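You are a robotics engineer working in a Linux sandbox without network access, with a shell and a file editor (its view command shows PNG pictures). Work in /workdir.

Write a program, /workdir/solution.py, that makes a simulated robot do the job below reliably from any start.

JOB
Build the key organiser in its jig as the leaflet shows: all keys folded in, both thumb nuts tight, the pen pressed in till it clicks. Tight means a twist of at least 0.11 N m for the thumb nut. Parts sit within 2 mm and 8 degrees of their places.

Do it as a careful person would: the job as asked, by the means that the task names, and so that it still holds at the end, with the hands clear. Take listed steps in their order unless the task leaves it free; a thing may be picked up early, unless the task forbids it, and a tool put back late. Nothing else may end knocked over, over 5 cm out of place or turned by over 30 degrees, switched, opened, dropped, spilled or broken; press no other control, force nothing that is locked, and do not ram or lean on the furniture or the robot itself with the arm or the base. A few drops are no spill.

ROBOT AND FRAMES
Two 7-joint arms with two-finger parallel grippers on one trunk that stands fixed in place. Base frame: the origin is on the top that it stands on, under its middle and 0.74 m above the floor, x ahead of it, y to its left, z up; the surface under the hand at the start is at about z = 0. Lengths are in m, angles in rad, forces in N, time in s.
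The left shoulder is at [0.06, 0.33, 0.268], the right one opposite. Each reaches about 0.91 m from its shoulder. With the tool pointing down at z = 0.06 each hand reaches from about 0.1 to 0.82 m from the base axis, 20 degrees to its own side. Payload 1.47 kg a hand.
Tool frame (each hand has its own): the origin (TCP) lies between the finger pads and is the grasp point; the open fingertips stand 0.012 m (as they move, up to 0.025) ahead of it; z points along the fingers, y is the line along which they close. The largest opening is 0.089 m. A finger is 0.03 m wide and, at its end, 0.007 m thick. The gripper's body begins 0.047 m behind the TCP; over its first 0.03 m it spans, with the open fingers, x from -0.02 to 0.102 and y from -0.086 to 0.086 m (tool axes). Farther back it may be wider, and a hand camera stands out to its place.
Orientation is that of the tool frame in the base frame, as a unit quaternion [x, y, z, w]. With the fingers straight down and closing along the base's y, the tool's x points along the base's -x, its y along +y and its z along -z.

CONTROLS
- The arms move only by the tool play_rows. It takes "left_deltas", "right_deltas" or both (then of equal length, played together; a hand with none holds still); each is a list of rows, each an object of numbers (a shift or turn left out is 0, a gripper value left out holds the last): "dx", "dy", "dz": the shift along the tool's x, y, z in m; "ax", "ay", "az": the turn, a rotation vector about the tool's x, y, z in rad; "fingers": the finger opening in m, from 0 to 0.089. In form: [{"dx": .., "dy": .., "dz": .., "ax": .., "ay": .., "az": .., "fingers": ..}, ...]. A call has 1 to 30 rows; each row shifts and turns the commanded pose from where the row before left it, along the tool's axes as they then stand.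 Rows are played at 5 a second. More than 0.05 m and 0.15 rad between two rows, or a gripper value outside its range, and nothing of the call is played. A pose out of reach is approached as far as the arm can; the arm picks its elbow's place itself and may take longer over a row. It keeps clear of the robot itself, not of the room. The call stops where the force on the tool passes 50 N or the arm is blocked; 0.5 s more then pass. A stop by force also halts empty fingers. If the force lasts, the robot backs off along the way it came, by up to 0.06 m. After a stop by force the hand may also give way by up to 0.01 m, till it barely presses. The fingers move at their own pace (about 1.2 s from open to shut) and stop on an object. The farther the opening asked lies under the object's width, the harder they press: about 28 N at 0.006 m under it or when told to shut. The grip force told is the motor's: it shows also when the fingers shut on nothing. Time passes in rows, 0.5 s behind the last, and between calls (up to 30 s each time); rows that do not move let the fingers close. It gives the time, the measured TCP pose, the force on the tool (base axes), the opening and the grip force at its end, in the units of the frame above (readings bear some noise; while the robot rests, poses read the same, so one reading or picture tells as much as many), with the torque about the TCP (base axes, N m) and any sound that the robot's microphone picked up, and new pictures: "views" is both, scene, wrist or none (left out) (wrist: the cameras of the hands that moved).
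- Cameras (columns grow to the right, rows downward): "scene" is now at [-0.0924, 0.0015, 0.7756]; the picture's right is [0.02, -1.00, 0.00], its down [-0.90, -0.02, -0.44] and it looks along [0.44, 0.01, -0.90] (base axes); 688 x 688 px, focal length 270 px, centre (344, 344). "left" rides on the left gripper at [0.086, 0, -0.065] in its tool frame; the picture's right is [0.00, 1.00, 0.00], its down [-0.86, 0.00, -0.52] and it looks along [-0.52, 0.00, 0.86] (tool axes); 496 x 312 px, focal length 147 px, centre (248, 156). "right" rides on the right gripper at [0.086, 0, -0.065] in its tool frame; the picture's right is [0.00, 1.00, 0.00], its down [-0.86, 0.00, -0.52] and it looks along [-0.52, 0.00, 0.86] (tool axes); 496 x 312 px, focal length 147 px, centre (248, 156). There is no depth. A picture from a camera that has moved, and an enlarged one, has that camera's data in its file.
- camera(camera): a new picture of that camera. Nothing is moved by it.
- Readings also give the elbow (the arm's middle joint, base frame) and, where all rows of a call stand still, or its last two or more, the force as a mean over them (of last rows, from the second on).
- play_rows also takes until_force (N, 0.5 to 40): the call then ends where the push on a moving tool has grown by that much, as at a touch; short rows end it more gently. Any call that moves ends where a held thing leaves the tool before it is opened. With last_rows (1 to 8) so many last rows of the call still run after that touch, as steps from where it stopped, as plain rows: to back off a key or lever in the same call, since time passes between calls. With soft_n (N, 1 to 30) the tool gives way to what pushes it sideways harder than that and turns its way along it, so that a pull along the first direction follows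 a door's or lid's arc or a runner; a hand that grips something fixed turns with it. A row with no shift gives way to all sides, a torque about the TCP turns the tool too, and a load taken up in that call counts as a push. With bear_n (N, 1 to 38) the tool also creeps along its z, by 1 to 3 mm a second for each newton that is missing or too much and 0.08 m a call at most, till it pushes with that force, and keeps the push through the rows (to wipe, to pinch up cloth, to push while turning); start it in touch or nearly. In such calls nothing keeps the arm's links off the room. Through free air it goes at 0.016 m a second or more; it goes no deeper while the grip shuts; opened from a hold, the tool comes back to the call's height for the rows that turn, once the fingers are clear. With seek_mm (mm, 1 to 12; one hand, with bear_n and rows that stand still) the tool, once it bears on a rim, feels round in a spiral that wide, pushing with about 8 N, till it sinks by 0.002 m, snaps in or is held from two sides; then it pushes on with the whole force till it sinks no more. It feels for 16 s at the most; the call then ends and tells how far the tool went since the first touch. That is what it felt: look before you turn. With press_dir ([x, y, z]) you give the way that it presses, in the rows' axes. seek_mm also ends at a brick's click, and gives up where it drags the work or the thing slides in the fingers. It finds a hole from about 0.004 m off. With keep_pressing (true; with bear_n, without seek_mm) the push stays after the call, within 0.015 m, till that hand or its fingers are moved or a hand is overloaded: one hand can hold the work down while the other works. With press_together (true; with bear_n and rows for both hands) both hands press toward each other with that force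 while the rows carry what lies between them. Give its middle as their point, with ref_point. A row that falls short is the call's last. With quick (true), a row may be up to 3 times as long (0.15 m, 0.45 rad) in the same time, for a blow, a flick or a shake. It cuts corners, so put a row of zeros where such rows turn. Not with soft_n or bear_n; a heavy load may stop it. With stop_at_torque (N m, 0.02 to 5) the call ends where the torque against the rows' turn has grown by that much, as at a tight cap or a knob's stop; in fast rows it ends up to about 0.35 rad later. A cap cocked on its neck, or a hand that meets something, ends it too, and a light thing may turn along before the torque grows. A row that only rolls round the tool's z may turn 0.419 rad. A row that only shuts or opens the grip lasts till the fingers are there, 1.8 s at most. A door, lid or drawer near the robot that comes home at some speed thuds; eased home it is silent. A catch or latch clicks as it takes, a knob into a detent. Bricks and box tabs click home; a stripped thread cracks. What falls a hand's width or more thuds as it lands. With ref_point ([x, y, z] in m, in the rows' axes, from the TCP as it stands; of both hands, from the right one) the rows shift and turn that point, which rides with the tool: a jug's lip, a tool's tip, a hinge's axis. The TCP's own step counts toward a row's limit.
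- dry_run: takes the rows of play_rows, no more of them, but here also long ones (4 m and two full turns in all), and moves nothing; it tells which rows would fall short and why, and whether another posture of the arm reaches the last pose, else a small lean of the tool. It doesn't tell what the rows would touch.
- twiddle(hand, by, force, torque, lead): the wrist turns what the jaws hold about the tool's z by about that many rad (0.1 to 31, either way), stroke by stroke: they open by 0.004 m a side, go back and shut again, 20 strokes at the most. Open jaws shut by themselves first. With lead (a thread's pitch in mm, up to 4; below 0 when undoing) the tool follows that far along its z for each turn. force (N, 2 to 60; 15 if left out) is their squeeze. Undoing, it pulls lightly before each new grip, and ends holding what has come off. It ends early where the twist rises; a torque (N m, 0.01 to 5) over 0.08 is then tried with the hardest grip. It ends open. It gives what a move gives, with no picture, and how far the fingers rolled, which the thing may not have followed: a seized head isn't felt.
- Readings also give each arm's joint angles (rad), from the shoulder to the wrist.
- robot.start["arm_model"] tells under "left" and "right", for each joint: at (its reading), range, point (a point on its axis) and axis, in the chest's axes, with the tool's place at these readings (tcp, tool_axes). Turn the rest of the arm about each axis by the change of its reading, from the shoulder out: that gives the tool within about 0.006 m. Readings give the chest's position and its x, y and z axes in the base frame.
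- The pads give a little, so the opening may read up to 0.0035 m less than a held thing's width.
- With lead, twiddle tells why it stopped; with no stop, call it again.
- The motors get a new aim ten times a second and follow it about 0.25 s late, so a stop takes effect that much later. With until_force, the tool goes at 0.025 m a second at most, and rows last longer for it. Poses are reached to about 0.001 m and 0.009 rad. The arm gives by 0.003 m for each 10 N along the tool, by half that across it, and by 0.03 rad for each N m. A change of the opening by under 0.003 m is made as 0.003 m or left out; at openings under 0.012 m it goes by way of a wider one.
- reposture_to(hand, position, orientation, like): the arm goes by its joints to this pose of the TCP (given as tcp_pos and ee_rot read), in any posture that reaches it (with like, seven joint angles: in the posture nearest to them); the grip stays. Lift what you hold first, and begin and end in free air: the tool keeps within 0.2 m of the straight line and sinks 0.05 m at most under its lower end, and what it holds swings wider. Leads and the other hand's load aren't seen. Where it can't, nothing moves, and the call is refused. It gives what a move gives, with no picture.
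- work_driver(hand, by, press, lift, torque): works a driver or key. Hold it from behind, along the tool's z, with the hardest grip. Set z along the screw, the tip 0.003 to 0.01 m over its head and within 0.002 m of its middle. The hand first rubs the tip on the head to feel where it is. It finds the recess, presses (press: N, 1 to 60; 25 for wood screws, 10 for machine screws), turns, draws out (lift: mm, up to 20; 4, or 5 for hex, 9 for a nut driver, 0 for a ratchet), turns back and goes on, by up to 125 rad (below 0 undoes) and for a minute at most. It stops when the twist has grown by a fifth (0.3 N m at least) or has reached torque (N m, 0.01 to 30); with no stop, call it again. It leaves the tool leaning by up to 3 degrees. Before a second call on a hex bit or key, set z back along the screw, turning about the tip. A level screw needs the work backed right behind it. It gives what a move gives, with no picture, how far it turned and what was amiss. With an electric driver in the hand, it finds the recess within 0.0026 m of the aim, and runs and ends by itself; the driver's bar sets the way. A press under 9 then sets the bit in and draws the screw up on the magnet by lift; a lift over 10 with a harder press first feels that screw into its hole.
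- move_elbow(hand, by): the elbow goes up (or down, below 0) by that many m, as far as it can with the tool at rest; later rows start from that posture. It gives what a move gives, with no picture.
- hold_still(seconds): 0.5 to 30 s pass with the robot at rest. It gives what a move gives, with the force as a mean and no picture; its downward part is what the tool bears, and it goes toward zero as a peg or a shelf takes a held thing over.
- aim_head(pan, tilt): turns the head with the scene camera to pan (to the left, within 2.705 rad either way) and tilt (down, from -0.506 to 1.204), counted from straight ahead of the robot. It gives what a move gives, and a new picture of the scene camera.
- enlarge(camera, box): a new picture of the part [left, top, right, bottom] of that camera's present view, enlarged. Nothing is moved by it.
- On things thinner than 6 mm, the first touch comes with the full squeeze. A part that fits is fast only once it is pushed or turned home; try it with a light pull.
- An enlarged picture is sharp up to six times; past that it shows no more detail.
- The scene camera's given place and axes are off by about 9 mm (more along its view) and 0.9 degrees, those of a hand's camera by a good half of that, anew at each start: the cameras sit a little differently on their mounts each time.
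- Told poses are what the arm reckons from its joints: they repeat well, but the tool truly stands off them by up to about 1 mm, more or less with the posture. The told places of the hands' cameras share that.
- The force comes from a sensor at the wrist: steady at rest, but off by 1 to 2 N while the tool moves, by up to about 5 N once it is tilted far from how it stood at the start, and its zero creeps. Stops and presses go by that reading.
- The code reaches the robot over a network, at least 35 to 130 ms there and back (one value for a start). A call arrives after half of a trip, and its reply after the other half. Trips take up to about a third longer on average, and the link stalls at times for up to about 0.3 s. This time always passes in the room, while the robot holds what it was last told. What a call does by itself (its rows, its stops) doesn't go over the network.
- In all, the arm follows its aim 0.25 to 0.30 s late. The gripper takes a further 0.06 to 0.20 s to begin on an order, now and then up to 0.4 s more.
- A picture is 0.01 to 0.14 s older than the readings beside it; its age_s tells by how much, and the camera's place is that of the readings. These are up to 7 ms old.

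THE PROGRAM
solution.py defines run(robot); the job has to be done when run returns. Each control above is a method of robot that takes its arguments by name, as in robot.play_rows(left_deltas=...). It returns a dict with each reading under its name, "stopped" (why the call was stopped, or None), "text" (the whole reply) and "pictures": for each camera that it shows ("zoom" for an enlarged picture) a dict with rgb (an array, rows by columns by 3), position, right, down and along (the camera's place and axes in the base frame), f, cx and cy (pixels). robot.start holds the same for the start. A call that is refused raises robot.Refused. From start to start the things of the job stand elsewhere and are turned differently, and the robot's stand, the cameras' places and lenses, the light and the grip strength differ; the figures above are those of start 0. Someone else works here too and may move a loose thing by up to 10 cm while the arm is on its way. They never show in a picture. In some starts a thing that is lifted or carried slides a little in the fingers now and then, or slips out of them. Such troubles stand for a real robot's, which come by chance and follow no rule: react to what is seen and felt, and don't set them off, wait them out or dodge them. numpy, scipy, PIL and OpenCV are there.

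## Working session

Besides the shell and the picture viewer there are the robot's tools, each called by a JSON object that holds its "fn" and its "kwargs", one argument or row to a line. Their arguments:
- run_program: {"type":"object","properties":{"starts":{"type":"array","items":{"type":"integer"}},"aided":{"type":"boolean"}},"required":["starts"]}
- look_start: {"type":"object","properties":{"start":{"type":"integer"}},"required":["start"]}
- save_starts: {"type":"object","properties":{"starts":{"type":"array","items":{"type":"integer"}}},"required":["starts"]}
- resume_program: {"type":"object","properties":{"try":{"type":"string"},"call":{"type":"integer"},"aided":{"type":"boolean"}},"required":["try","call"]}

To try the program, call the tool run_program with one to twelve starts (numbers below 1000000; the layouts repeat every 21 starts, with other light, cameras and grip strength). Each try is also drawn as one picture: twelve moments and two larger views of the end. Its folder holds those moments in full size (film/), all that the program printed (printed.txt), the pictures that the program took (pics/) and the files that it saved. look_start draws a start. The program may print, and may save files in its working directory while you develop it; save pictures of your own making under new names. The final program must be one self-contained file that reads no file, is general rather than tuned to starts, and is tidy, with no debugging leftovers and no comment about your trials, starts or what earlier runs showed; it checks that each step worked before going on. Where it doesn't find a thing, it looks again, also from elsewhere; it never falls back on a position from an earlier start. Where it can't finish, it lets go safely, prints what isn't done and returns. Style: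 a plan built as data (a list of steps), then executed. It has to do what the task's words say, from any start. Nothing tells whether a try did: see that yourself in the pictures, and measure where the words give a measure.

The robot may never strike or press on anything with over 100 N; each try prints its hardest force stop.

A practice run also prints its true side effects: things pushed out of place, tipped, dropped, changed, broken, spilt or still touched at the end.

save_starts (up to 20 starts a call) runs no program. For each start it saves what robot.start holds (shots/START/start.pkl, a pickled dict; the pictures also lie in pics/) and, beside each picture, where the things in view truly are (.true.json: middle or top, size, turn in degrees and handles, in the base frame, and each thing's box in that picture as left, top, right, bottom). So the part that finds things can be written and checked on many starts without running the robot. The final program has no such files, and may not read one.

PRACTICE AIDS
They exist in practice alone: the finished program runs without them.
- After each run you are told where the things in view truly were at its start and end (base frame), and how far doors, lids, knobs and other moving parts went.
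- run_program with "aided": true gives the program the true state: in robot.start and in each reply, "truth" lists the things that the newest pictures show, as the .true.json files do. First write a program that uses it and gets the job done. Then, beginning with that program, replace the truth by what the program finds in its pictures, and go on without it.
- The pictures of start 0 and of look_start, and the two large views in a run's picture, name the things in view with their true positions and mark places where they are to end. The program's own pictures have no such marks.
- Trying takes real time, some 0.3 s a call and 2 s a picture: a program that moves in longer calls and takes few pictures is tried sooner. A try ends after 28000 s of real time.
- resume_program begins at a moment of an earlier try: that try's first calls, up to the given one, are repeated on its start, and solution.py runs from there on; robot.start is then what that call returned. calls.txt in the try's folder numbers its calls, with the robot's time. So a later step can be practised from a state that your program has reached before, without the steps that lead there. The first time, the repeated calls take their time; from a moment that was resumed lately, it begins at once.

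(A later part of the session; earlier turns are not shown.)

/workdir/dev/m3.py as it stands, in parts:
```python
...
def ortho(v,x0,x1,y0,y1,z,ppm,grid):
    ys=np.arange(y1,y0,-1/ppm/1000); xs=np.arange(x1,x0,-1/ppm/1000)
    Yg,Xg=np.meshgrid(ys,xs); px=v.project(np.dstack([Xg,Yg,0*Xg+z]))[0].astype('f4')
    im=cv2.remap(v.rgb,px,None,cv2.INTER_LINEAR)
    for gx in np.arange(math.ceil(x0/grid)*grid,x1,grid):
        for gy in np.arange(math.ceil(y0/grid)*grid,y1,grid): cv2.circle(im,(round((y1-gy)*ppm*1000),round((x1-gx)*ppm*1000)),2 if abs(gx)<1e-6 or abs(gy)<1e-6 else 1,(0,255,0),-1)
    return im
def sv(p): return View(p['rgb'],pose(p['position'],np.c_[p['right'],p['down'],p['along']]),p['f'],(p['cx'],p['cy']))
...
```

```bash
cd /workdir; cat dev/m1.py dev/m2.py dev/m3.py dev/meas.py; cat show_truth.py; python3 show_truth.py 0 1 2; cat dev/mont.py
```

```text
exec(open('/workdir/dev/meas.py').read())
VL=views('left');VR=views('right')
def liner(l,w,t,s,r): return Shape().prism(oblong(l,w,w/2,steps=6),0,t).well(circle(r,s),0,t).well(circle(r,-s),0,t)
def ring(R,t,r): return Shape().prism(circle(R),0,t).well(circle(r),0,t)
def pens(l,w,t,s,r,sl,sw,sd): return Shape().prism(oblong(l,w,w/2,steps=6),0,t).well(circle(r,s),0,t).well(circle(r,-s),0,t).well(oblong(sl,sw),t-sd,t,False)
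def posts(l,w,t,s,r,h,c,rt):
    sh=Shape().prism(oblong(l,w,w/2,steps=6),0,t)
    for x in(s,-s): sh.loft([np.c_[circle(a,x),np.full(24,z)] for a,z in((r,t),(r,h-c),(rt,h))],2)
    return sh
def jig(l,w,t,r,pl,pw,pd): return Shape().prism(oblong(l,w,r),0,t).well(oblong(pl,pw),t-pd,t,False)
def nut(R,t,r): return Shape().prism(circle(R),-t/2,t/2).well(circle(r),-t/2,t/2)

def key(t,r,tip,hw):
    o=np.array([(10.8,4),(9.9,7.3),(7.3,9.9),(3.7,hw),(-3.7,hw),(-7.3,9.9),(-9.9,7.3),(-hw,3.7),(-hw,-3.7),(-9.9,-7.3),(-7.3,-9.9),(-3.7,-hw),(3.7,-hw),(7.3,-9.9),(9.9,-7.3),(10.8,-4),(41.1,-4),(tip,-1.3),(37,3.7),(34,1.1),(31,3.3),(28,.8),(24.9,3.6),(22,1.5),(19.2,4)])
    return Shape(1.0).prism(o,0,t).well(circle(r),0,t)
def jig(l,w,t,r,pl,pw): return Shape().prism(oblong(l,w,r),0,t).well(oblong(pl,pw),t-5,t,False)
def jig2(pd,pl,pw): return Shape().prism(oblong(160,72,6),0,18).well(oblong(pl,pw),18-pd,18,False)
def posts(l,w,t,s,r,h,c,rt):
    sh=Shape(1.0).prism(oblong(l,w,w/2,steps=5),0,t)
    for x in(s,-s): sh.loft([np.c_[circle(a,x),np.full(24,z)] for a,z in((r,t),(r,h-c),(rt,h))],2)
    return sh
V=tagged('liner','key','post','ring')
a=fitshape(liner,[120,26,2,47,3.2],level([.33,.33,.0165],-90*DEG),V,loose=.3)
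b=fitshape(ring,[9,3,3.2],level([.28,.282,.0165],0),tagged('ring'),loose=.3)
k=fitshape(key,[2.2,3.15,43.9,11],level([.28,.358+.0163,.0165],-90*DEG),tagged('key'),loose=.3)
k2=fitshape(key,[2.2,3.15,43.9,11],level([.28,-.182+.0163,.0165],-90*DEG),[zview(10,'right')]+VR,loose=.3)
c=fitshape(pens,[120,26,8,47,3.2,67,8,5],level([.38,-.21,.0165],-90*DEG),[zview(4,'right')]+VR,loose=.3)
best=None;V=tagged('post')
for ax in range(0,360,45):
    R=turn([math.cos(ax*DEG),math.sin(ax*DEG),0],18*DEG)@turn(Z,-81*DEG)
    sh=posts(120,26,6,47,2.5,32,1.5,1.3)
    fr=refine(sh,pose(np.array([.359,.305,.0305])-R[:,2]*.016,R),V,(16,12,8,6,4,3,2,1)); s=support(sh,fr,V)[0]
    if best is None or s>best[0]: best=(s,fr)
d=fitshape(posts,[120,26,6,47,2.5,32,1.5,1.3],best[1],V,loose=.3)
e=fitshape(jig,[160,72,18,5,122,28],level([.259,.101,.0005],-45*DEG),tagged('jig'),slack=FLAT,loose=.5)
e2=fitshape(jig2,[5,122,28],e[1],tagged('jig'),slack=FLAT,loose=.5)
V=tagged('post');J=tagged('jig')
Image.fromarray(np.vstack([np.hstack([draw(V[4],[d]),draw(V[2],[d])]),np.hstack([draw(J[2],[e]),draw(tagged('key')[1],[k])])])).save('/workdir/pics/m.png')
exec(open('/workdir/dev/meas.py').read())
def tip(g): return 12.3+math.sqrt(55**2-(g/2-8.95)**2)-42.04
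def fingers(g,pw,pt,pz,pr,fw,ft,fz,fr,bw,bt,bz,g0):
    sh=Shape(1.5)
    for s in (1,-1):
        for w,y0,y1,z1,r,ln,paint in ((pw,g0,pt,pz,pr,40,1),(fw,pt,ft,fz,fr,42,1),(bw,ft,bt,bz,bw/2-0.01,52,1)):
            o=oblong(w,ln,r,y=z1-ln/2+tip(g),steps=3)
            ys=sorted((s*(g/2+y0),s*(g/2+y1)),reverse=True)
            sh.loft([np.c_[o[:,0],np.full(len(o),y),o[:,1]] for y in ys],paint)
    pts=sh.edges[:,:3]
    inner=np.zeros(len(pts),bool)
    for i,pl in enumerate(sh.solids): inner|=((pts@pl[:,:3].T+pl[:,3]).max(1)<0.0003)&(sh.edges[:,14]!=i)
    sh.edges[:,12]=0
    sh.edges=sh.edges[(pts[:,2]>(tip(g)-34)*MM)&~inner] if KEEP.get(g) is None else sh.edges[KEEP[g]] if len(KEEP[g])==len(pts) else sh.edges[:0]
    if KEEP.get(g) is None: KEEP[g]=(pts[:,2]>(tip(g)-34)*MM)&~inner
    return sh
names='pw,pt,pz,pr,fw,ft,fz,fr,bw,bt,bz,g0'.split(',')
x=np.array([30,2,-1,2,32,6,0,3,16,12,-8,0.])
if __name__=='__main__':
  for hands in (('left',),('right',),('left','right')):
    V=[logview(l) for l in L if l['tag']=='fing' and l['h'] in hands and l['read'][l['h']+'_finger_gap']>0.003]
    y=x.copy()
    for w in (4,3,2,1.2,0.8,0.6,0.6):
        S,O,W=[],[],[];KEEP={}
        for v in V:
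            g=v.gap*1000; sh=fingers(g,*y); t=trace(sh,v.tool,v); al=[]
            for i in range(len(y)):
                z=y.copy();z[i]+=1e-4; s2=fingers(g,*z)
                al.append((s2.edges[:,:3]-sh.edges[:,:3])/1e-4 if len(s2.edges)==len(sh.edges) else 0*sh.edges[:,:3])
            o,h=peaks(*contrasts(v,t,math.ceil(2.5*w)+1))
            S.append(np.array([((a[t.index]@v.tool[:3,:3].T)*t.slopes[:,:3]).sum(1) for a in al]).T);O.append(o);W.append(h**2/(h**2+64)*np.sqrt(h/20))
        S,O,W=map(np.vstack,(S,O,W)); step=np.zeros(len(y))
        for _ in range(8):
            b=W*np.exp(-0.5*((O-(S@step)[:,None])/w)**2); b/=(b.sum(1,keepdims=True)+0.15)*(2*w)**2
            step=np.linalg.solve(S.T@(S*b.sum(1)[:,None])+np.eye(len(y))*9,S.T@(b*O).sum(1)-(y-x)*4)
        y+=step
    print(hands,dict(zip(names,y.round(2).tolist())))
  KEEP={}
  Image.fromarray(np.hstack([draw(v,[(fingers(v.gap*1000,*y),v.tool)],1.5) for v in (V[0],V[-3])])).save('/workdir/pics/m.png')
exec(open('/workdir/dev/meas.py').read())
def ortho(v,x0,x1,y0,y1,z,ppm,grid):
    ys=np.arange(y1,y0,-1/ppm/1000); xs=np.arange(x1,x0,-1/ppm/1000)
    Yg,Xg=np.meshgrid(ys,xs); px=v.project(np.dstack([Xg,Yg,0*Xg+z]))[0].astype('f4')
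    im=cv2.remap(v.rgb,px,None,cv2.INTER_LINEAR)
    for gx in np.arange(math.ceil(x0/grid)*grid,x1,grid):
        for gy in np.arange(math.ceil(y0/grid)*grid,y1,grid): cv2.circle(im,(round((y1-gy)*ppm*1000),round((x1-gx)*ppm*1000)),2 if abs(gx)<1e-6 or abs(gy)<1e-6 else 1,(0,255,0),-1)
    return im
def sv(p): return View(p['rgb'],pose(p['position'],np.c_[p['right'],p['down'],p['along']]),p['f'],(p['cx'],p['cy']))
if __name__=='__main__':
    ims=[ortho(sv(pickle.load(open(f'/workdir/shots/{s}/start.pkl','rb'))['pictures']['scene']),-0.2,0.9,-0.8,1.0,0,0.28,0.1) for s in (0,11,5,17,16,10)]
    Image.fromarray(np.vstack([np.hstack(ims[:3]),np.hstack(ims[3:])])).save('/workdir/pics/m.png')
import sys,pickle,json
for f in ('a_geom','c_fit'): exec(open(f'/workdir/src/{f}.py').read())
sys.path.insert(0,'/workdir/dev')
from PIL import Image
from ba import MR,MP,orth
from rect0 import cam,BA
np.set_printoptions(precision=2,suppress=True,linewidth=200)
L=pickle.load(open('/workdir/runs/004_start0/log.pkl','rb'))
def views(h):
    V=[l for l in L if l['h']==h and l['tag']=='ba']
    return [View(l['pic']['rgb'],pose(c[1],c[0]),l['pic']['f'],(l['pic']['cx'],l['pic']['cy'])) for l,c in zip(V,BA[h,'cam'][2])]
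def zview(n,h):
    rgb,R,o,f,cx,cy=cam(f'/workdir/runs/003_start0/pics/{n:03d}_zoom',h); return View(rgb,pose(o,R),f,(cx,cy))
def draw(view,items,k=2):
    im=cv2.resize(view.rgb,None,fx=k,fy=k,interpolation=cv2.INTER_CUBIC)
    for sh,fr in items:
        t=trace(sh,fr,view)
        for p,r in zip(t.pixels,t.rim): cv2.circle(im,tuple(((p+0.5)*k*16-8).astype(int)),16,(0,255,0) if r else (255,255,0),-1,cv2.LINE_AA,4)
    return im
def fitshape(make,x0,frame,V,widths=(2,1.2,0.8,0.6,0.6,0.6),slack=FREE,loose=1.0):
    x=np.array(x0,float); start=frame
    frame=refine(make(*x),frame,V,(6,4,3,2,1),slack=slack)
    for w in widths:
        sh=make(*x); alts=[]
        for i in range(len(x)):
            y=x.copy();y[i]+=0.001; s2=make(*y)
            alts.append((s2.edges[:,:3]-sh.edges[:,:3])/0.001 if len(s2.edges)==len(sh.edges) else sh.edges[:,:3]*0)
        S,O,W=[],[],[]
        for v in V:
            t=uncrowded(trace(sh,frame,v),1.5+2.5*w)
            if len(t.index)<4: continue
            o,h=peaks(*contrasts(v,t,math.ceil(2.5*w)+1))
            S.append(np.c_[t.slopes,np.array([((a[t.index]@frame[:3,:3].T)*t.slopes[:,:3]).sum(1) for a in alts]).T]);O.append(o);W.append(h**2/(h**2+64)*np.sqrt(h/20))
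        S,O,W=map(np.vstack,(S,O,W)); step=np.zeros(S.shape[1])
        for _ in range(8):
            b=W*np.exp(-0.5*((O-(S@step)[:,None])/w)**2); b/=(b.sum(1,keepdims=True)+0.15)*(2*w)**2
            step=np.linalg.solve(S.T@(S*b.sum(1)[:,None])+np.diag(np.r_[slack,np.ones(len(x))*loose]**-2.),S.T@(b*O).sum(1))
        frame=nudged(frame,step[:6]); x+=step[6:]
    print(make.__name__,dict(zip(make.__code__.co_varnames,x.round(2).tolist())),'pos',frame[:3,3]*1000,'yaw',round(yaw_of(frame)/DEG,1),'tilt',round(tilt_of(frame)/DEG,1),np.round(support(make(*x),frame,V),2))
    return make(*x),frame

def logview(l):
    h=l['h'];p=l['pic'];Rt=orth(np.c_[p['right'],p['down'],p['along']])@MR.T; R,m=BA[h,'tcp'][:2]
    v=View(p['rgb'],pose(np.array(l['read'][h+'_tcp_pos'])+Rt@m,Rt@R),p['f'],(p['cx'],p['cy'])); v.tool=pose(l['read'][h+'_tcp_pos'],Rt); v.gap=l['read'][h+'_finger_gap']; return v
L6=pickle.load(open('/workdir/runs/006_start0/log.pkl','rb'))
def tagged(*t): return [logview(l) for l in L6 if l['tag'] in t]
import json,glob,sys
for s in map(int,sys.argv[1:]):
    print('---',s)
    seen=set()
    for f in sorted(glob.glob(f'shots/{s}/pics/*.true.json')):
        for t in json.load(open(f))['things']:
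            k=(t['name'],tuple(t['centre']))
            if k in seen: continue
            seen.add(k)
            print(f"{t['name']:28s}",t['centre'],t['size'],t['yaw'],t['tilt'],t['foot_top_z'],{a:b for a,b in t.items() if a not in('name','centre','size','yaw','tilt','foot_top_z','box')})
--- 0
key jig                      [0.259, 0.101, 0.009] [0.16, 0.072, 0.018] -45.0 0 [0.0, 0.018] {}
post scale                   [0.359, 0.305, 0.03] [0.12, 0.026, 0.032] -81.0 18 [0.007, 0.052] {}
brass door key               [0.28, 0.358, 0.017] [0.054, 0.022, 0.002] -90.0 0 [0.016, 0.018] {}
brass door key               [0.235, 0.358, 0.017] [0.054, 0.022, 0.002] -90.0 0 [0.016, 0.018] {}
steel door key               [0.28, -0.182, 0.017] [0.054, 0.022, 0.002] -90.0 0 [0.016, 0.018] {}
steel door key               [0.235, -0.182, 0.017] [0.054, 0.022, 0.002] -90.0 0 [0.016, 0.018] {}
liner plate                  [0.33, 0.33, 0.017] [0.12, 0.026, 0.002] -90.0 0 [0.016, 0.018] {}
spacer ring                  [0.28, 0.282, 0.018] [0.018, 0.018, 0.003] -90.0 0 [0.016, 0.019] {}
spacer ring                  [0.235, 0.282, 0.018] [0.018, 0.018, 0.003] -90.0 0 [0.016, 0.019] {}
pen scale                    [0.38, -0.21, 0.02] [0.12, 0.026, 0.008] -90.0 0 [0.016, 0.024] {}
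thumb nut                    [0.197, -0.19, 0.008] [0.02, 0.02, 0.012] -164.0 21 [-0.002, 0.018] {}
thumb nut                    [0.199, -0.272, 0.01] [0.02, 0.02, 0.012] 180.0 52 [-0.002, 0.021] {}
mini pen                     [0.33, -0.209, 0.015] [0.062, 0.006, 0.013] -90.0 0 [0.008, 0.021] {}
key organiser leaflet        [0.535, 0.118, 0.133] [0.42, 0.193, 0.265] -92.0 0 [0.0, 0.265] {}
key organiser parts board    [0.31, 0.33, 0.009] [0.17, 0.21, 0.019] -90.0 0 [0.0, 0.019] {}
key organiser parts board    [0.31, -0.21, 0.008] [0.17, 0.21, 0.016] -90.0 0 [0.0, 0.016] {}
--- 1
key jig                      [0.39, -0.212, 0.009] [0.16, 0.072, 0.018] -97.0 0 [0.0, 0.018] {}
post scale                   [0.354, 0.142, 0.023] [0.12, 0.026, 0.032] 146.0 13 [-0.001, 0.047] {}
brass door key               [0.325, 0.081, 0.017] [0.054, 0.022, 0.002] -101.0 0 [0.016, 0.018] {}
brass door key               [0.28, 0.09, 0.017] [0.054, 0.022, 0.002] -101.0 0 [0.016, 0.018] {}
steel door key               [0.32, -0.423, 0.017] [0.054, 0.022, 0.002] -88.0 0 [0.016, 0.018] {}
steel door key               [0.275, -0.424, 0.017] [0.054, 0.022, 0.002] -88.0 0 [0.016, 0.018] {}
liner plate                  [0.368, 0.044, 0.017] [0.12, 0.026, 0.002] -101.0 0 [0.016, 0.018] {}
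spacer ring                  [0.31, 0.007, 0.018] [0.018, 0.018, 0.003] -101.0 0 [0.016, 0.019] {}
spacer ring                  [0.266, 0.015, 0.018] [0.018, 0.018, 0.003] -101.0 0 [0.016, 0.019] {}
pen scale                    [0.42, -0.448, 0.02] [0.12, 0.026, 0.008] -88.0 0 [0.016, 0.024] {}
thumb nut                    [0.254, -0.372, 0.014] [0.02, 0.02, 0.012] -93.0 0 [0.008, 0.02] {}
mini pen                     [0.254, -0.555, 0.003] [0.062, 0.006, 0.013] 0.0 90 [0.0, 0.006] {}
key organiser leaflet        [0.586, -0.209, 0.133] [0.42, 0.193, 0.265] -91.0 0 [0.0, 0.265] {}
key organiser parts board    [0.349, 0.048, 0.009] [0.17, 0.21, 0.019] -101.0 0 [0.0, 0.019] {}
--- 2
key jig                      [0.235, 0.142, 0.009] [0.16, 0.072, 0.018] -55.0 0 [0.0, 0.018] {}
post scale                   [0.257, 0.342, 0.028] [0.12, 0.026, 0.032] 91.0 33 [0.007, 0.049] {}
brass door key               [0.267, 0.379, 0.014] [0.054, 0.022, 0.002] -97.0 34 [0.004, 0.024] {}
brass door key               [0.233, 0.38, 0.017] [0.054, 0.022, 0.002] -89.0 0 [0.016, 0.018] {}
steel door key               [0.282, -0.199, 0.017] [0.054, 0.022, 0.002] -90.0 0 [0.016, 0.018] {}
steel door key               [0.237, -0.199, 0.017] [0.054, 0.022, 0.002] -90.0 0 [0.016, 0.018] {}
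liner plate                  [0.328, 0.353, 0.017] [0.12, 0.026, 0.002] -89.0 0 [0.016, 0.018] {}
spacer ring                  [0.235, 0.304, 0.018] [0.018, 0.018, 0.003] -89.0 0 [0.016, 0.019] {}
pen scale                    [0.382, -0.226, 0.02] [0.12, 0.026, 0.008] -90.0 0 [0.016, 0.024] {}
thumb nut                    [0.198, -0.219, 0.008] [0.02, 0.02, 0.012] 70.0 19 [-0.002, 0.018] {}
thumb nut                    [0.389, -0.133, 0.008] [0.02, 0.02, 0.012] -100.0 21 [-0.002, 0.018] {}
mini pen                     [0.295, -0.277, 0.011] [0.062, 0.006, 0.013] -111.0 90 [0.008, 0.014] {}
key organiser leaflet        [0.537, 0.062, 0.133] [0.42, 0.193, 0.265] -89.0 0 [0.0, 0.265] {}
key organiser parts board    [0.309, 0.353, 0.009] [0.17, 0.21, 0.019] -89.0 0 [0.0, 0.019] {}
key organiser parts board    [0.312, -0.226, 0.008] [0.17, 0.21, 0.016] -90.0 0 [0.0, 0.016] {}
import sys,glob
from PIL import Image, ImageDraw
def mont(files,cols,out,scale=1.0):
    ims=[Image.open(f).convert('RGB') for f in files]
    if scale!=1: ims=[im.resize((int(im.width*scale),int(im.height*scale)),Image.LANCZOS) for im in ims]
    W=max(i.width for i in ims);H=max(i.height for i in ims)
    rows=(len(ims)+cols-1)//cols
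    m=Image.new('RGB',(W*cols,H*rows))
    d=ImageDraw.Draw(m)
    for i,im in enumerate(ims):
        m.paste(im,((i%cols)*W,(i//cols)*H)); d.text(((i%cols)*W+2,(i//cols)*H+2),files[i].split('/')[-1][:-4],fill=(255,255,0))
    m.save(out)
if __name__=='__main__':
    mont(sys.argv[4:],int(sys.argv[2]),sys.argv[1],float(sys.argv[3]))
```

View /workdir/start0/pics/000_scene.png

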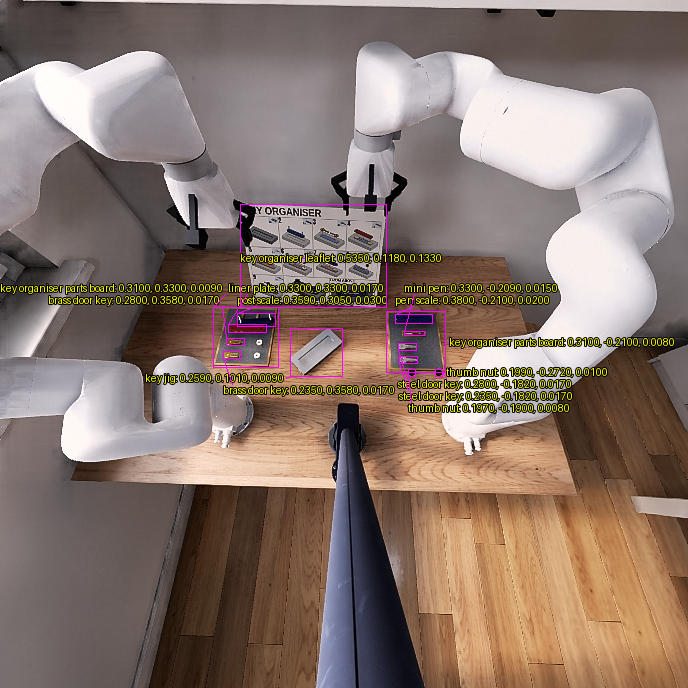

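```bash
cd /workdir; export OMP_NUM_THREADS=1; cat > /tmp/a.py <<'E'
exec(open('/workdir/dev/m3.py').read().split("if __name__")[0])
import json
for s in range(20):
    d=pickle.load(open(f'/workdir/shots/{s}/start.pkl','rb'))
    print(s,np.array(d['left_tcp_pos']),np.array(d['left_elbow']),np.array(d['left_joint angles']),'|',np.array(d['right_tcp_pos']),np.array(d['right_elbow']),d['head pan, tilt'])
d=pickle.load(open(f'/workdir/shots/0/start.pkl','rb'))
print(json.dumps(d['arm_model']['left']))
ims=[ortho(sv(pickle.load(open(f'/workdir/shots/{s}/start.pkl','rb'))['pictures']['scene']),-1.0,0.4,0.1,1.3,-0.74,0.25,0.1) for s in (0,11,5,17,1,3,16,10)]
Image.fromarray(np.vstack([np.hstack(ims[:4]),np.hstack(ims[4:])])).save('/workdir/pics/m.png')
E
python3 /tmp/a.py
```

```text
0 [0.37 0.28 0.35] [0.03 0.51 0.5 ] [ 1.23 -0.81 -0.67  2.16 -0.47  1.66 -2.45] | [ 0.51 -0.03  0.32] [ 0.17 -0.29  0.54] [0.023, 1.115]
1 [ 0.46 -0.02  0.26] [0.15 0.27 0.55] [ 0.53  0.2   0.2   1.71 -0.04  1.24 -2.4 ] | [ 0.07 -0.73  0.29] [ 0.06 -0.3   0.56] [-0.323, 1.061]
2 [0.39 0.37 0.3 ] [-0.02  0.23  0.54] [-0.73 -0.59  0.47  2.3   0.26  1.38  2.77] | [ 0.46 -0.01  0.27] [ 0.13 -0.28  0.55] [0.164, 1.138]
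3 [ 0.46 -0.03  0.22] [0.18 0.28 0.54] [ 0.14  0.3   0.67  1.75 -0.2   1.16 -2.27] | [ 0.08 -0.73  0.27] [ 0.06 -0.31  0.56] [-0.375, 1.079]
4 [0.33 0.21 0.35] [-0.01  0.44  0.53] [ 0.87 -0.64 -0.3   2.22 -0.18  1.54 -2.51] | [ 0.38 -0.09  0.32] [ 0.05 -0.35  0.56] [0.035, 1.059]
5 [0.39 0.05 0.29] [0.06 0.32 0.57] [ 0.57 -0.16  0.13  2.04  0.02  1.27 -2.46] | [ 0.26 -0.68  0.28] [ 0.05 -0.31  0.56] [-0.175, 1.148]
6 [0.46 0.04 0.24] [0.12 0.29 0.56] [ 0.4   0.07  0.23  1.91 -0.02  1.16 -2.5 ] | [ 0.44 -0.43  0.35] [ 0.06 -0.24  0.55] [-0.105, 1.162]
7 [ 0.5  -0.03  0.27] [0.18 0.25 0.53] [ 0.52  0.33  0.21  1.51 -0.07  1.31 -2.4 ] | [ 0.2  -0.7   0.27] [ 0.05 -0.31  0.56] [-0.269, 1.143]
8 [0.47 0.28 0.26] [0.08 0.45 0.54] [ 1.36 -0.48 -1.06  2.16 -0.43  1.26 -2.65] | [ 0.38 -0.11  0.32] [ 0.04 -0.37  0.56] [0.122, 1.201]
9 [0.36 0.16 0.32] [0.01 0.42 0.55] [ 0.93 -0.51 -0.33  2.22 -0.16  1.41 -2.47] | [ 0.44 -0.15  0.27] [ 0.09 -0.4   0.56] [0.148, 1.129]
10 [0.43 0.26 0.27] [0.07 0.48 0.53] [ 1.31 -0.6  -0.92  2.23 -0.48  1.33 -2.53] | [ 0.38 -0.11  0.3 ] [ 0.04 -0.37  0.56] [-0.021, 0.904]
11 [0.44 0.25 0.26] [0.04 0.42 0.55] [ 1.   -0.42 -0.7   2.26 -0.28  1.22 -2.69] | [ 0.39 -0.07  0.31] [ 0.05 -0.33  0.57] [0.04, 1.136]
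12 [0.47 0.44 0.24] [0.1  0.24 0.55] [-1.49 -0.4   1.1   2.16  0.38  1.2   2.57] | [ 0.39 -0.04  0.32] [ 0.07 -0.32  0.56] [0.059, 1.115]
13 [0.43 0.34 0.25] [0.06 0.55 0.47] [ 1.34 -0.89 -1.04  2.28 -0.74  1.46 -2.52] | [ 0.38 -0.09  0.34] [ 0.05 -0.35  0.56] [-0.017, 1.148]
14 [0.39 0.25 0.32] [-0.01  0.4   0.55] [ 0.61 -0.5  -0.29  2.23 -0.14  1.4  -2.76] | [ 0.38 -0.1   0.31] [ 0.04 -0.37  0.56] [0.024, 1.094]
15 [0.5  0.44 0.31] [0.09 0.33 0.56] [-0.45 -0.09  0.2   1.9   0.02  1.33  2.89] | [ 0.39 -0.03  0.31] [ 0.07 -0.32  0.56] [0.225, 1.183]
16 [0.44 0.31 0.28] [0.04 0.45 0.54] [ 1.05 -0.51 -0.82  2.2  -0.38  1.32 -2.75] | [ 0.46 -0.02  0.32] [ 0.13 -0.28  0.55] [0.258, 1.14]
17 [ 0.46 -0.06  0.26] [0.16 0.24 0.53] [ 0.7   0.29  0.09  1.59 -0.03  1.26 -2.34] | [ 0.39 -0.44  0.33] [ 0.03 -0.21  0.54] [-0.312, 1.014]
18 [0.43 0.39 0.26] [0.02 0.29 0.56] [-0.48 -0.34  0.27  2.29  0.1   1.18  2.88] | [ 0.46 -0.06  0.35] [ 0.11 -0.3   0.56] [0.073, 1.201]
19 [0.44 0.28 0.24] [0.07 0.49 0.52] [ 1.33 -0.64 -0.99  2.28 -0.55  1.29 -2.54] | [ 0.37 -0.12  0.33] [ 0.05 -0.4   0.56] [0.08, 0.99]
{"at": [1.23028, -0.80844, -0.66689, 2.16211, -0.46775, 1.65632, -2.45219], "range": [[-3.05433, 3.05433], [-2.02458, 2.05949], [-3.05433, 3.05433], [-0.05236, 3.15905], [-3.05433, 3.05433], [-1.65806, 3.10669], [-3.05433, 3.05433]], "point": [[0.06, 0.33, 0.0], [0.06, 0.33, 0.0], [-0.0108, 0.5298, 0.2024], [0.0294, 0.5137, 0.2322], [0.3103, 0.3276, 0.3309], [0.3103, 0.3276, 0.3309], [0.3692, 0.2794, 0.2341]], "axis": [[0.0, 0.0, -1.0], [0.9426, 0.3339, 0.0], [0.2415, -0.6817, -0.6906], [0.598, 0.665, -0.4474], [-0.7691, 0.6331, -0.0869], [0.6354, 0.7722, 0.0021], [-0.0025, -0.0006, 1.0]], "slides": [false, false, false, false, false, false, false], "tcp": [0.3696, 0.2794, 0.0843], "tool_axes":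 [[-1.0, -0.0009, -0.0025], [-0.0009, 1.0, 0.0006], [0.0025, 0.0006, -1.0]]}
```

View /workdir/pics/m.png

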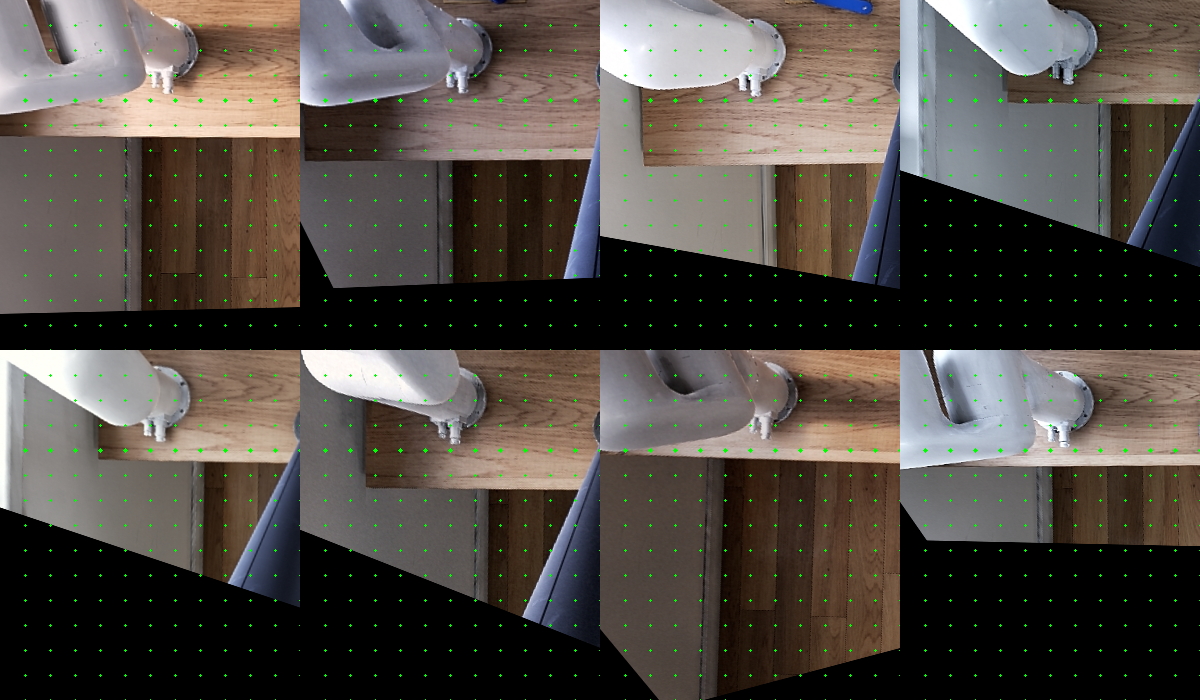

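```bash
cd /workdir; grep -h "err mm" runs/004_start0/printed.txt | sed 's/err mm.*None//' | head -40; echo; grep -c . runs/*/printed.txt; sed -n 1,60p solution.py; cut -c1-260 runs/007_start0/printed.txt | head -40
```

```text
right  [0.066, -0.578, 0.023, 2.36, 0.014, 1.358, -3.061]
left  [1.038, -1.066, -0.721, 2.546, -0.618, 1.536, -2.48]
left  [1.021, -1.014, -1.016, 2.789, -0.873, 1.227, -2.438]
left  [1.084, -0.913, -1.22, 2.719, -0.977, 1.112, -2.503]
left  [1.019, -1.016, -1.012, 2.916, -0.909, 1.145, -2.339]
left  [1.03, -0.956, -1.114, 2.827, -0.953, 1.121, -2.424]
left  [0.949, -0.846, -1.04, 2.841, -0.857, 1.023, -1.792]
left  [0.843, -0.737, -0.939, 2.855, -0.742, 0.93, -1.192]
left  [0.723, -0.654, -0.813, 2.871, -0.623, 0.86, -0.583]
left  [0.571, -1.107, -0.859, 3.101, -1.084, 0.845, -1.421]
left  [1.122, -0.712, -0.866, 2.78, -0.906, 1.237, -2.236]
left  [0.911, -1.168, -1.236, 2.787, -0.796, 1.138, -2.691]
left  [1.363, -0.782, -1.311, 2.541, -0.663, 1.347, -2.529]
left  [0.785, -1.134, -1.012, 3.018, -1.157, 1.009, -2.386]
left  [1.002, -1.063, -0.808, 2.67, -0.7, 1.407, -2.477]
left  [1.801, 0.195, -0.944, 2.131, 0.202, 0.906, -2.402]
left  [1.709, 0.358, -0.84, 2.19, 0.4, 0.745, -2.541]
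left  [1.621, 0.464, -0.73, 2.196, 0.508, 0.651, -2.604]
left  [1.602, 0.461, -0.714, 2.192, 0.504, 0.656, -2.615]
left  [1.597, 0.454, -0.707, 2.197, 0.496, 0.651, -2.608]
left  [1.593, 0.449, -0.698, 2.204, 0.482, 0.637, -2.594]
left  [1.728, 0.009, -0.841, 1.972, 0.005, 1.164, -2.258]
left  [1.103, -1.105, -0.796, 2.382, -0.689, 1.677, -2.553]
right  [0.243, -0.632, 0.145, 2.529, 0.091, 1.239, -2.81]
right  [0.241, -0.473, 0.185, 2.786, 0.115, 0.829, -2.813]
right  [0.237, -0.23, 0.234, 2.69, 0.086, 0.684, -2.742]
right  [0.244, -0.56, 0.138, 2.948, 0.112, 0.749, -2.862]
right  [0.253, -0.391, 0.176, 2.827, 0.105, 0.702, -2.805]
right  [0.117, -0.394, 0.33, 2.82, 0.195, 0.707, -2.166]
right  [0.014, -0.415, 0.438, 2.819, 0.267, 0.721, -1.531]
right  [-0.124, -0.445, 0.597, 2.813, 0.365, 0.738, -0.888]
right  [0.192, -0.707, 0.433, 3.063, 0.215, 0.447, -1.709]
right  [0.672, -0.557, -0.49, 2.901, 0.143, 0.656, -3.019]
right  [0.628, -0.271, -0.024, 2.642, -0.342, 1.002, -2.313]
right  [0.606, -0.138, -0.265, 2.529, 0.091, 1.079, -2.855]
right  [0.478, -0.583, -0.021, 3.011, -0.278, 0.496, -2.45]
right  [0.59, -0.595, -0.157, 2.655, -0.099, 1.079, -2.637]
right  [0.745, -0.066, 0.021, 2.354, 0.003, 0.855, -2.375]
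right  [0.738, 0.077, 0.028, 2.424, 0.0, 0.642, -2.375]
right  [0.737, 0.197, 0.031, 2.445, -0.021, 0.499, -2.356]

runs/002_start0/printed.txt:47
runs/003_start0/printed.txt:23
runs/004_start0/printed.txt:98
runs/005_start0/printed.txt:41
runs/006_start0/printed.txt:12
runs/007_start0/printed.txt:31
import numpy as np, math, time
from scipy.spatial.transform import Rotation as Rot
from PIL import Image
def down(yaw_deg=0.0):
    return Rot.from_euler('z',yaw_deg,degrees=True).as_matrix()@np.diag([-1.,1.,-1.])
class B:
    def __init__(s,robot):
        s.r=robot; s.last=robot.start
    def pose(s,h):
        return np.array(s.last[h+'_tcp_pos']),Rot.from_quat(s.last[h+'_ee_rot']).as_matrix()
    def rows(s,h,p,R,step=0.04,ang=0.13):
        p0,R0=s.pose(h)
        rv=Rot.from_matrix(R0.T@R).as_rotvec()
        n=max(1,int(math.ceil(np.linalg.norm(p-p0)/step)),int(math.ceil(np.linalg.norm(rv)/ang)))
        out=[];Rc=R0
        for i in range(n):
            d=Rc.T@((p-p0)/n)
            out.append(dict(dx=d[0],dy=d[1],dz=d[2],ax=rv[0]/n,ay=rv[1]/n,az=rv[2]/n))
            Rc=Rc@Rot.from_rotvec(rv/n).as_matrix()
        return [{k:float(v) for k,v in o.items()} for o in out]
    def go(s,h,p,R,fingers=None,step=0.04,ang=0.13,**kw):
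        rows=s.rows(h,np.array(p,float),R,step,ang)
        if fingers is not None: rows[0]['fingers']=fingers
        for i in range(0,len(rows),30):
            s.last=s.r.play_rows(**{h+'_deltas':rows[i:i+30]},**kw)
        q,Q=s.pose(h)
        print(h,'err mm',np.round((q-p)*1000,1),'deg',np.round(np.degrees(Rot.from_matrix(Q@R.T).as_rotvec()),2),s.last['stopped'],s.last[h+'_joint angles'])
        return s.last
    def zoom(s,cam,P,half):
        p=s.r.camera(camera=cam)['pictures'][cam]
        d=np.array(P)-p['position']; z=d@p['along']
        u,v=p['cx']+p['f']*(d@p['right'])/z, p['cy']+p['f']*(d@p['down'])/z
        H,W=p['rgb'].shape[:2]
        hw=half*p['f']/z; hh=hw*H/W
        r=s.r.enlarge(camera=cam,box=[max(0,int(u-hw)),max(0,int(v-hh)),min(W,int(u+hw)),min(H,int(v+hh))])
        z=r['pictures']['zoom']; print(r['text'],z['rgb'].shape,z['f'],z['cx'],z['cy'])
        return z
import pickle
LOG=[]
def snap(b,h,box,tag):
    r=b.r.enlarge(camera=h,box=box) if box else b.r.camera(camera=h)
    z=r['pictures']['zoom' if box else h]
    LOG.append(dict(tag=tag,h=h,pic=z,read={k:v for k,v in b.last.items() if k not in('pictures','text','truth','arm_model')},keys=list(r.keys())))
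def hold(b,t=0.5):
    b.last=b.r.hold_still(seconds=t)
def RX(a): return Rot.from_euler('x',a,degrees=True).as_matrix()
def RY(a): return Rot.from_euler('y',a,degrees=True).as_matrix()
def aim(b,h,P,half,tag):
    p,R=b.pose(h)
    MR=np.array([[0,-0.8550,-0.5187],[1,0,0],[0,-0.5187,0.8550]])
    q=(np.array(P)-p-R@[0.088,0,-0.069])@(R@MR)
    u,v=np.array([248,156])+147.1*q[:2]/q[2]; hw=max(42,half*147.1/q[2]); hh=hw*312/496
    u=np.clip(u,hw,496-hw);v=np.clip(v,hh,312-hh)
    snap(b,h,[int(u-hw),int(v-hh),int(u+hw),int(v+hh)],tag)
def run(robot):
    b=B(robot)
    h='right'
    b.go('left',[0.33,0.4,0.3],down(0))
    b.go(h,[0.36,-0.3,0.2],down(60))
    out=[]
left err mm [ 0.1 -0.1 -0.2] deg [ 0.   -0.11  0.11] None [1.005, -1.133, -0.723, 2.372, -0.654, 1.738, -2.621]
right err mm [ 0.1  1.  -0.9] deg [ 0.17 -0.3   0.26] None [1.681, -1.604, -0.969, 2.512, -1.084, 1.934, -3.061]
-35 0.1 ['no', 'no', 'no', 'no', 'no', 'no', 'no', 'no']
-35 0.12 ['no', 'no', 'no', 'alt', 'no', 'no', 'no', 'no']
-35 0.14 ['no', 'alt', 'no', 'alt', 'alt', 'alt', 'no', 'alt']
-35 0.17 ['no', 'alt', 'alt', 'alt', 'alt', 'alt', 'alt', 'OK']
-35 0.2 ['OK', 'OK', 'alt', 'alt', 'alt', 'alt', 'alt', 'OK']
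0 0.1 ['no', 'no', 'no', 'no', 'no', 'no', 'no', 'no']
0 0.12 ['no', 'no', 'no', 'no', 'no', 'no', 'no', 'no']
0 0.14 ['no', 'alt', 'no', 'alt', 'alt', 'alt', 'no', 'alt']
0 0.17 ['no', 'alt', 'alt', 'alt', 'alt', 'alt', 'OK', 'OK']
0 0.2 ['OK', 'OK', 'alt', 'alt', 'alt', 'alt', 'OK', 'OK']
40 0.1 ['no', 'no', 'no', 'no', 'no', 'no', 'no', 'no']
40 0.12 ['no', 'no', 'no', 'no', 'no', 'alt', 'no', 'no']
40 0.14 ['no', 'alt', 'no', 'alt', 'alt', 'alt', 'no', 'alt']
40 0.17 ['no', 'alt', 'alt', 'alt', 'alt', 'OK', 'OK', 'OK']
40 0.2 ['OK', 'OK', 'alt', 'alt', 'alt', 'OK', 'OK', 'OK']
right hand would fall short: row 1 (row 1: the arm would meet the robot's body; short by 0.093 m and 0.384 rad; no clear posture reaches the last pose from here)
right hand would fall short: row 1 (row 1: joint 2, 4 at its end (1 is at the shoulder); short by 0.061 m and 0.436 rad; no clear posture reaches the last pose from here)
right hand would fall short: row 1 (row 1: joint 2, 7 at its end (1 is at the shoulder); short by 0.236 m and 1.78 rad; no clear posture reaches the last pose from here)
right hand would fall short: row 1 (row 1: joint 2, 7 at its end (1 is at the shoulder); short by 0.251 m and 1.309 rad; no clear posture reaches the last pose from here; it does with the tool turned by [-0.087, 0.524, 0.0] rad about the base axes)
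right hand would fall short: row 1 (row 1: joint 2, 7 at its end (1 is at the shoulder); short by 0.218 m and 2.566 rad; another posture of the arm reaches the last pose)
right hand would fall short: row 1 (row 1: joint 2, 7 at its end (1 is at the shoulder); short by 0.245 m and 1.326 rad; no clear posture reaches the last pose from here; it does with the tool turned by [-0.052, 0.262, 0.0] rad about the base axes)
right hand would fall short: row 1 (row 1: the arm would meet the robot's body; short by 0.045 m and 0.279 rad; no clear posture reaches the last pose from here; it does with the tool turned by [-0.052, 0.262, 0.0] rad about the base axes)
right hand would fall short: row 1 (row 1: the arm would meet the robot's body; short by 0.081 m and 0.506 rad; no clear posture reaches the last pose from here; it does with the tool turned by [-0.087, 0.524, 0.0] rad about the base axes)
0.17 180 [0.787, -1.632, -1.061, 3.126, -1.066, 1.641, 0.773] [-0.1149, -0.571, 0.276] [0.2298, -0.3303, 0.0902] 12.399999999999999 None
0.14 180 [1.173, -0.654, -0.789, 2.916, 2.513, -0.826, -2.187] [0.0371, -0.482, 0.5231] [0.1997, -0.3298, 0.0902] 5.0 None
0.12 180 [1.391, 1.463, -2.126, 3.11, -2.124, -1.48, 1.417] [0.1561, -0.054, 0.327] [0.1803, -0.3302, 0.0898] 8.400000000000002 None
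0.12 90 refused it found no way there; nothing moved
0.3 0 [1.196, 1.061, -1.672, 2.443, -1.984, -1.246, -1.206] [0.2009, -0.114, 0.416] [0.3601, -0.3303, 0.0896] 3.8000000000000007 None
0.3 180 [1.353, -1.393, -1.319, 2.7, -1.269, 1.515, 0.923] [0.048, -0.6201, 0.3331] [0.3595, -0.3302, 0.0901] 4.0 None
```

```bash
cd /workdir; export OMP_NUM_THREADS=1; cat > /tmp/a.py <<'E'
import json,glob,pickle,numpy as np
for s in range(20):
    seen={}
    for f in sorted(glob.glob(f'shots/{s}/pics/*.true.json')):
        for t in json.load(open(f))['things']: seen[(t['name'],tuple(t['centre']))]=t
    T=list(seen.values())
    f=lambda n:' '.join(f"({t['centre'][0]:.2f},{t['centre'][1]:.2f},{t['yaw']:.0f},t{t['tilt']})" for t in T if n in t['name'])
    print(s,'B',f('board'),'L',f('leaflet'),'J',f('jig'),'P',f('post'),'N',f('nut'),'pen',f('mini'))
E
python3 /tmp/a.py; python3 - <<'E'
import pickle
from PIL import Image
import numpy as np
ims=[]
for s in (17,3,16,8):
    p=pickle.load(open(f'/workdir/shots/{s}/start.pkl','rb'))['pictures']['scene']['rgb']
    ims.append(p[40:480,20:660])
Image.fromarray(np.vstack([np.hstack(ims[:2]),np.hstack(ims[2:])])).save('/workdir/pics/m.png')
E
```

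```text
0 B (0.31,0.33,-90,t0) (0.31,-0.21,-90,t0) L (0.54,0.12,-92,t0) J (0.26,0.10,-45,t0) P (0.36,0.30,-81,t18) N (0.20,-0.19,-164,t21) (0.20,-0.27,180,t52) pen (0.33,-0.21,-90,t0)
1 B (0.35,0.05,-101,t0) L (0.59,-0.21,-91,t0) J (0.39,-0.21,-97,t0) P (0.35,0.14,146,t13) N (0.25,-0.37,-93,t0) pen (0.25,-0.56,0,t90)
2 B (0.31,0.35,-89,t0) (0.31,-0.23,-90,t0) L (0.54,0.06,-89,t0) J (0.23,0.14,-55,t0) P (0.26,0.34,91,t33) N (0.20,-0.22,70,t19) (0.39,-0.13,-100,t21) pen (0.29,-0.28,-111,t90)
3 B (0.31,0.13,-90,t0) L (0.54,-0.08,-87,t0) J (0.26,-0.20,-34,t0) P (0.31,0.11,-88,t26) N (0.24,-0.45,100,t0) (0.27,-0.51,-8,t90) pen (0.33,-0.41,-90,t0)
4 B (0.31,-0.21,-90,t0) (0.31,0.33,-90,t0) L (0.54,0.09,-91,t0) J (0.28,0.11,-19,t0) P (0.42,0.36,178,t11) N (0.27,-0.29,-37,t0) (0.20,-0.24,-16,t21) pen (0.42,-0.22,85,t90)
5 B (0.26,0.18,-90,t0) (0.26,-0.36,-90,t0) L (0.51,-0.04,-88,t0) J (0.20,-0.07,-56,t0) P (0.15,0.15,77,t21) N (0.15,-0.38,-129,t23) (0.26,-0.44,-117,t0) pen (0.28,-0.36,-90,t0)
6 B (0.26,0.18,-91,t0) (0.23,-0.33,-99,t0) L (0.49,-0.11,-88,t0) J (0.17,-0.06,-43,t0) P (0.18,0.27,58,t19) N (0.37,-0.45,-48,t0) pen (0.23,-0.37,-98,t90)
7 B (0.31,0.16,-94,t0) (0.29,-0.37,-94,t0) L (0.56,-0.04,-91,t0) J (0.25,-0.18,138,t0) P (0.34,0.09,175,t12) N (0.26,-0.41,-94,t0) (0.20,-0.43,107,t0) pen (0.27,-0.46,172,t0)
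8 B (0.36,0.28,-90,t0) (0.32,-0.25,-121,t0) L (0.58,-0.04,-91,t0) J (0.28,0.08,172,t0) P (0.27,0.35,10,t29) N (0.30,-0.31,55,t0) (0.39,-0.17,145,t90) pen (0.34,-0.26,-121,t0)
9 B (0.30,-0.21,-84,t0) (0.31,0.34,-89,t0) L (0.54,0.06,-87,t0) J (0.22,0.01,61,t0) P (0.29,0.41,-89,t17) N (0.42,-0.22,83,t0) (0.30,-0.28,49,t0) pen (0.39,-0.30,179,t49)
10 B (0.36,0.28,-90,t0) (0.36,-0.27,-90,t0) L (0.60,0.08,-86,t0) J (0.36,0.09,18,t0) P (0.28,0.26,-132,t22) N (0.39,-0.33,11,t0) (0.39,-0.19,47,t0) pen (0.30,-0.32,125,t90)
11 B (0.26,0.28,-90,t0) (0.25,-0.26,-94,t0) L (0.49,0.08,-86,t0) J (0.29,0.09,57,t0) P (0.19,0.28,-128,t16) N (0.20,-0.17,48,t0) (0.26,-0.35,102,t21) pen (0.28,-0.17,90,t124)
12 B (0.31,0.33,-90,t0) (0.30,-0.21,-92,t0) L (0.56,0.03,-90,t0) J (0.24,0.12,81,t0) P (0.25,0.32,-37,t1) N (0.28,-0.28,27,t0) (0.36,-0.30,108,t21) pen (0.32,-0.13,-59,t90)
13 B (0.31,0.33,-90,t0) (0.30,-0.22,-93,t0) L (0.55,0.08,-89,t0) J (0.29,0.11,7,t0) P (0.20,0.26,-1,t7) N (0.24,-0.13,158,t90) (0.22,-0.27,-93,t0) pen (0.28,-0.28,46,t90)
14 B (0.31,0.33,-90,t0) (0.31,-0.26,-89,t0) L (0.55,0.00,-89,t0) J (0.28,0.13,25,t0) P (0.28,0.33,134,t0) N (0.22,-0.28,179,t0) (0.25,-0.12,-178,t0) pen (0.42,-0.36,-37,t177)
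15 B (0.31,-0.21,-90,t0) (0.31,0.33,-90,t0) L (0.56,-0.02,-90,t0) J (0.28,0.10,-132,t0) P (0.33,0.42,112,t10) N (0.31,-0.28,-49,t0) (0.20,-0.28,-54,t21) pen (0.33,-0.21,-90,t0)
16 B (0.36,0.38,-92,t0) (0.35,-0.15,-94,t0) L (0.61,0.05,-90,t0) J (0.39,0.10,104,t0) P (0.34,0.47,-61,t8) N (0.46,-0.25,63,t0) (0.44,-0.06,-26,t52) pen (0.31,-0.22,100,t90)
17 B (0.35,0.07,-97,t0) (0.35,-0.48,-92,t0) L (0.59,-0.17,-90,t0) J (0.39,-0.23,85,t0) P (0.48,0.13,-80,t0) N (0.30,-0.52,38,t0) (0.40,-0.39,-134,t50) pen (0.37,-0.48,-92,t0)
18 B (0.36,0.38,-89,t0) (0.36,-0.16,-90,t0) L (0.58,0.10,-89,t0) J (0.39,0.13,-113,t0) P (0.47,0.38,-14,t7) N (0.28,-0.18,-175,t0) (0.33,-0.25,68,t21) pen (0.24,-0.10,83,t90)
19 B (0.35,0.28,-94,t0) (0.36,-0.26,-90,t0) L (0.61,-0.04,-89,t0) J (0.38,0.08,-175,t0) P (0.29,0.37,69,t12) N (0.47,-0.35,0,t20) (0.26,-0.30,69,t0) pen (0.42,-0.17,12,t61)
```

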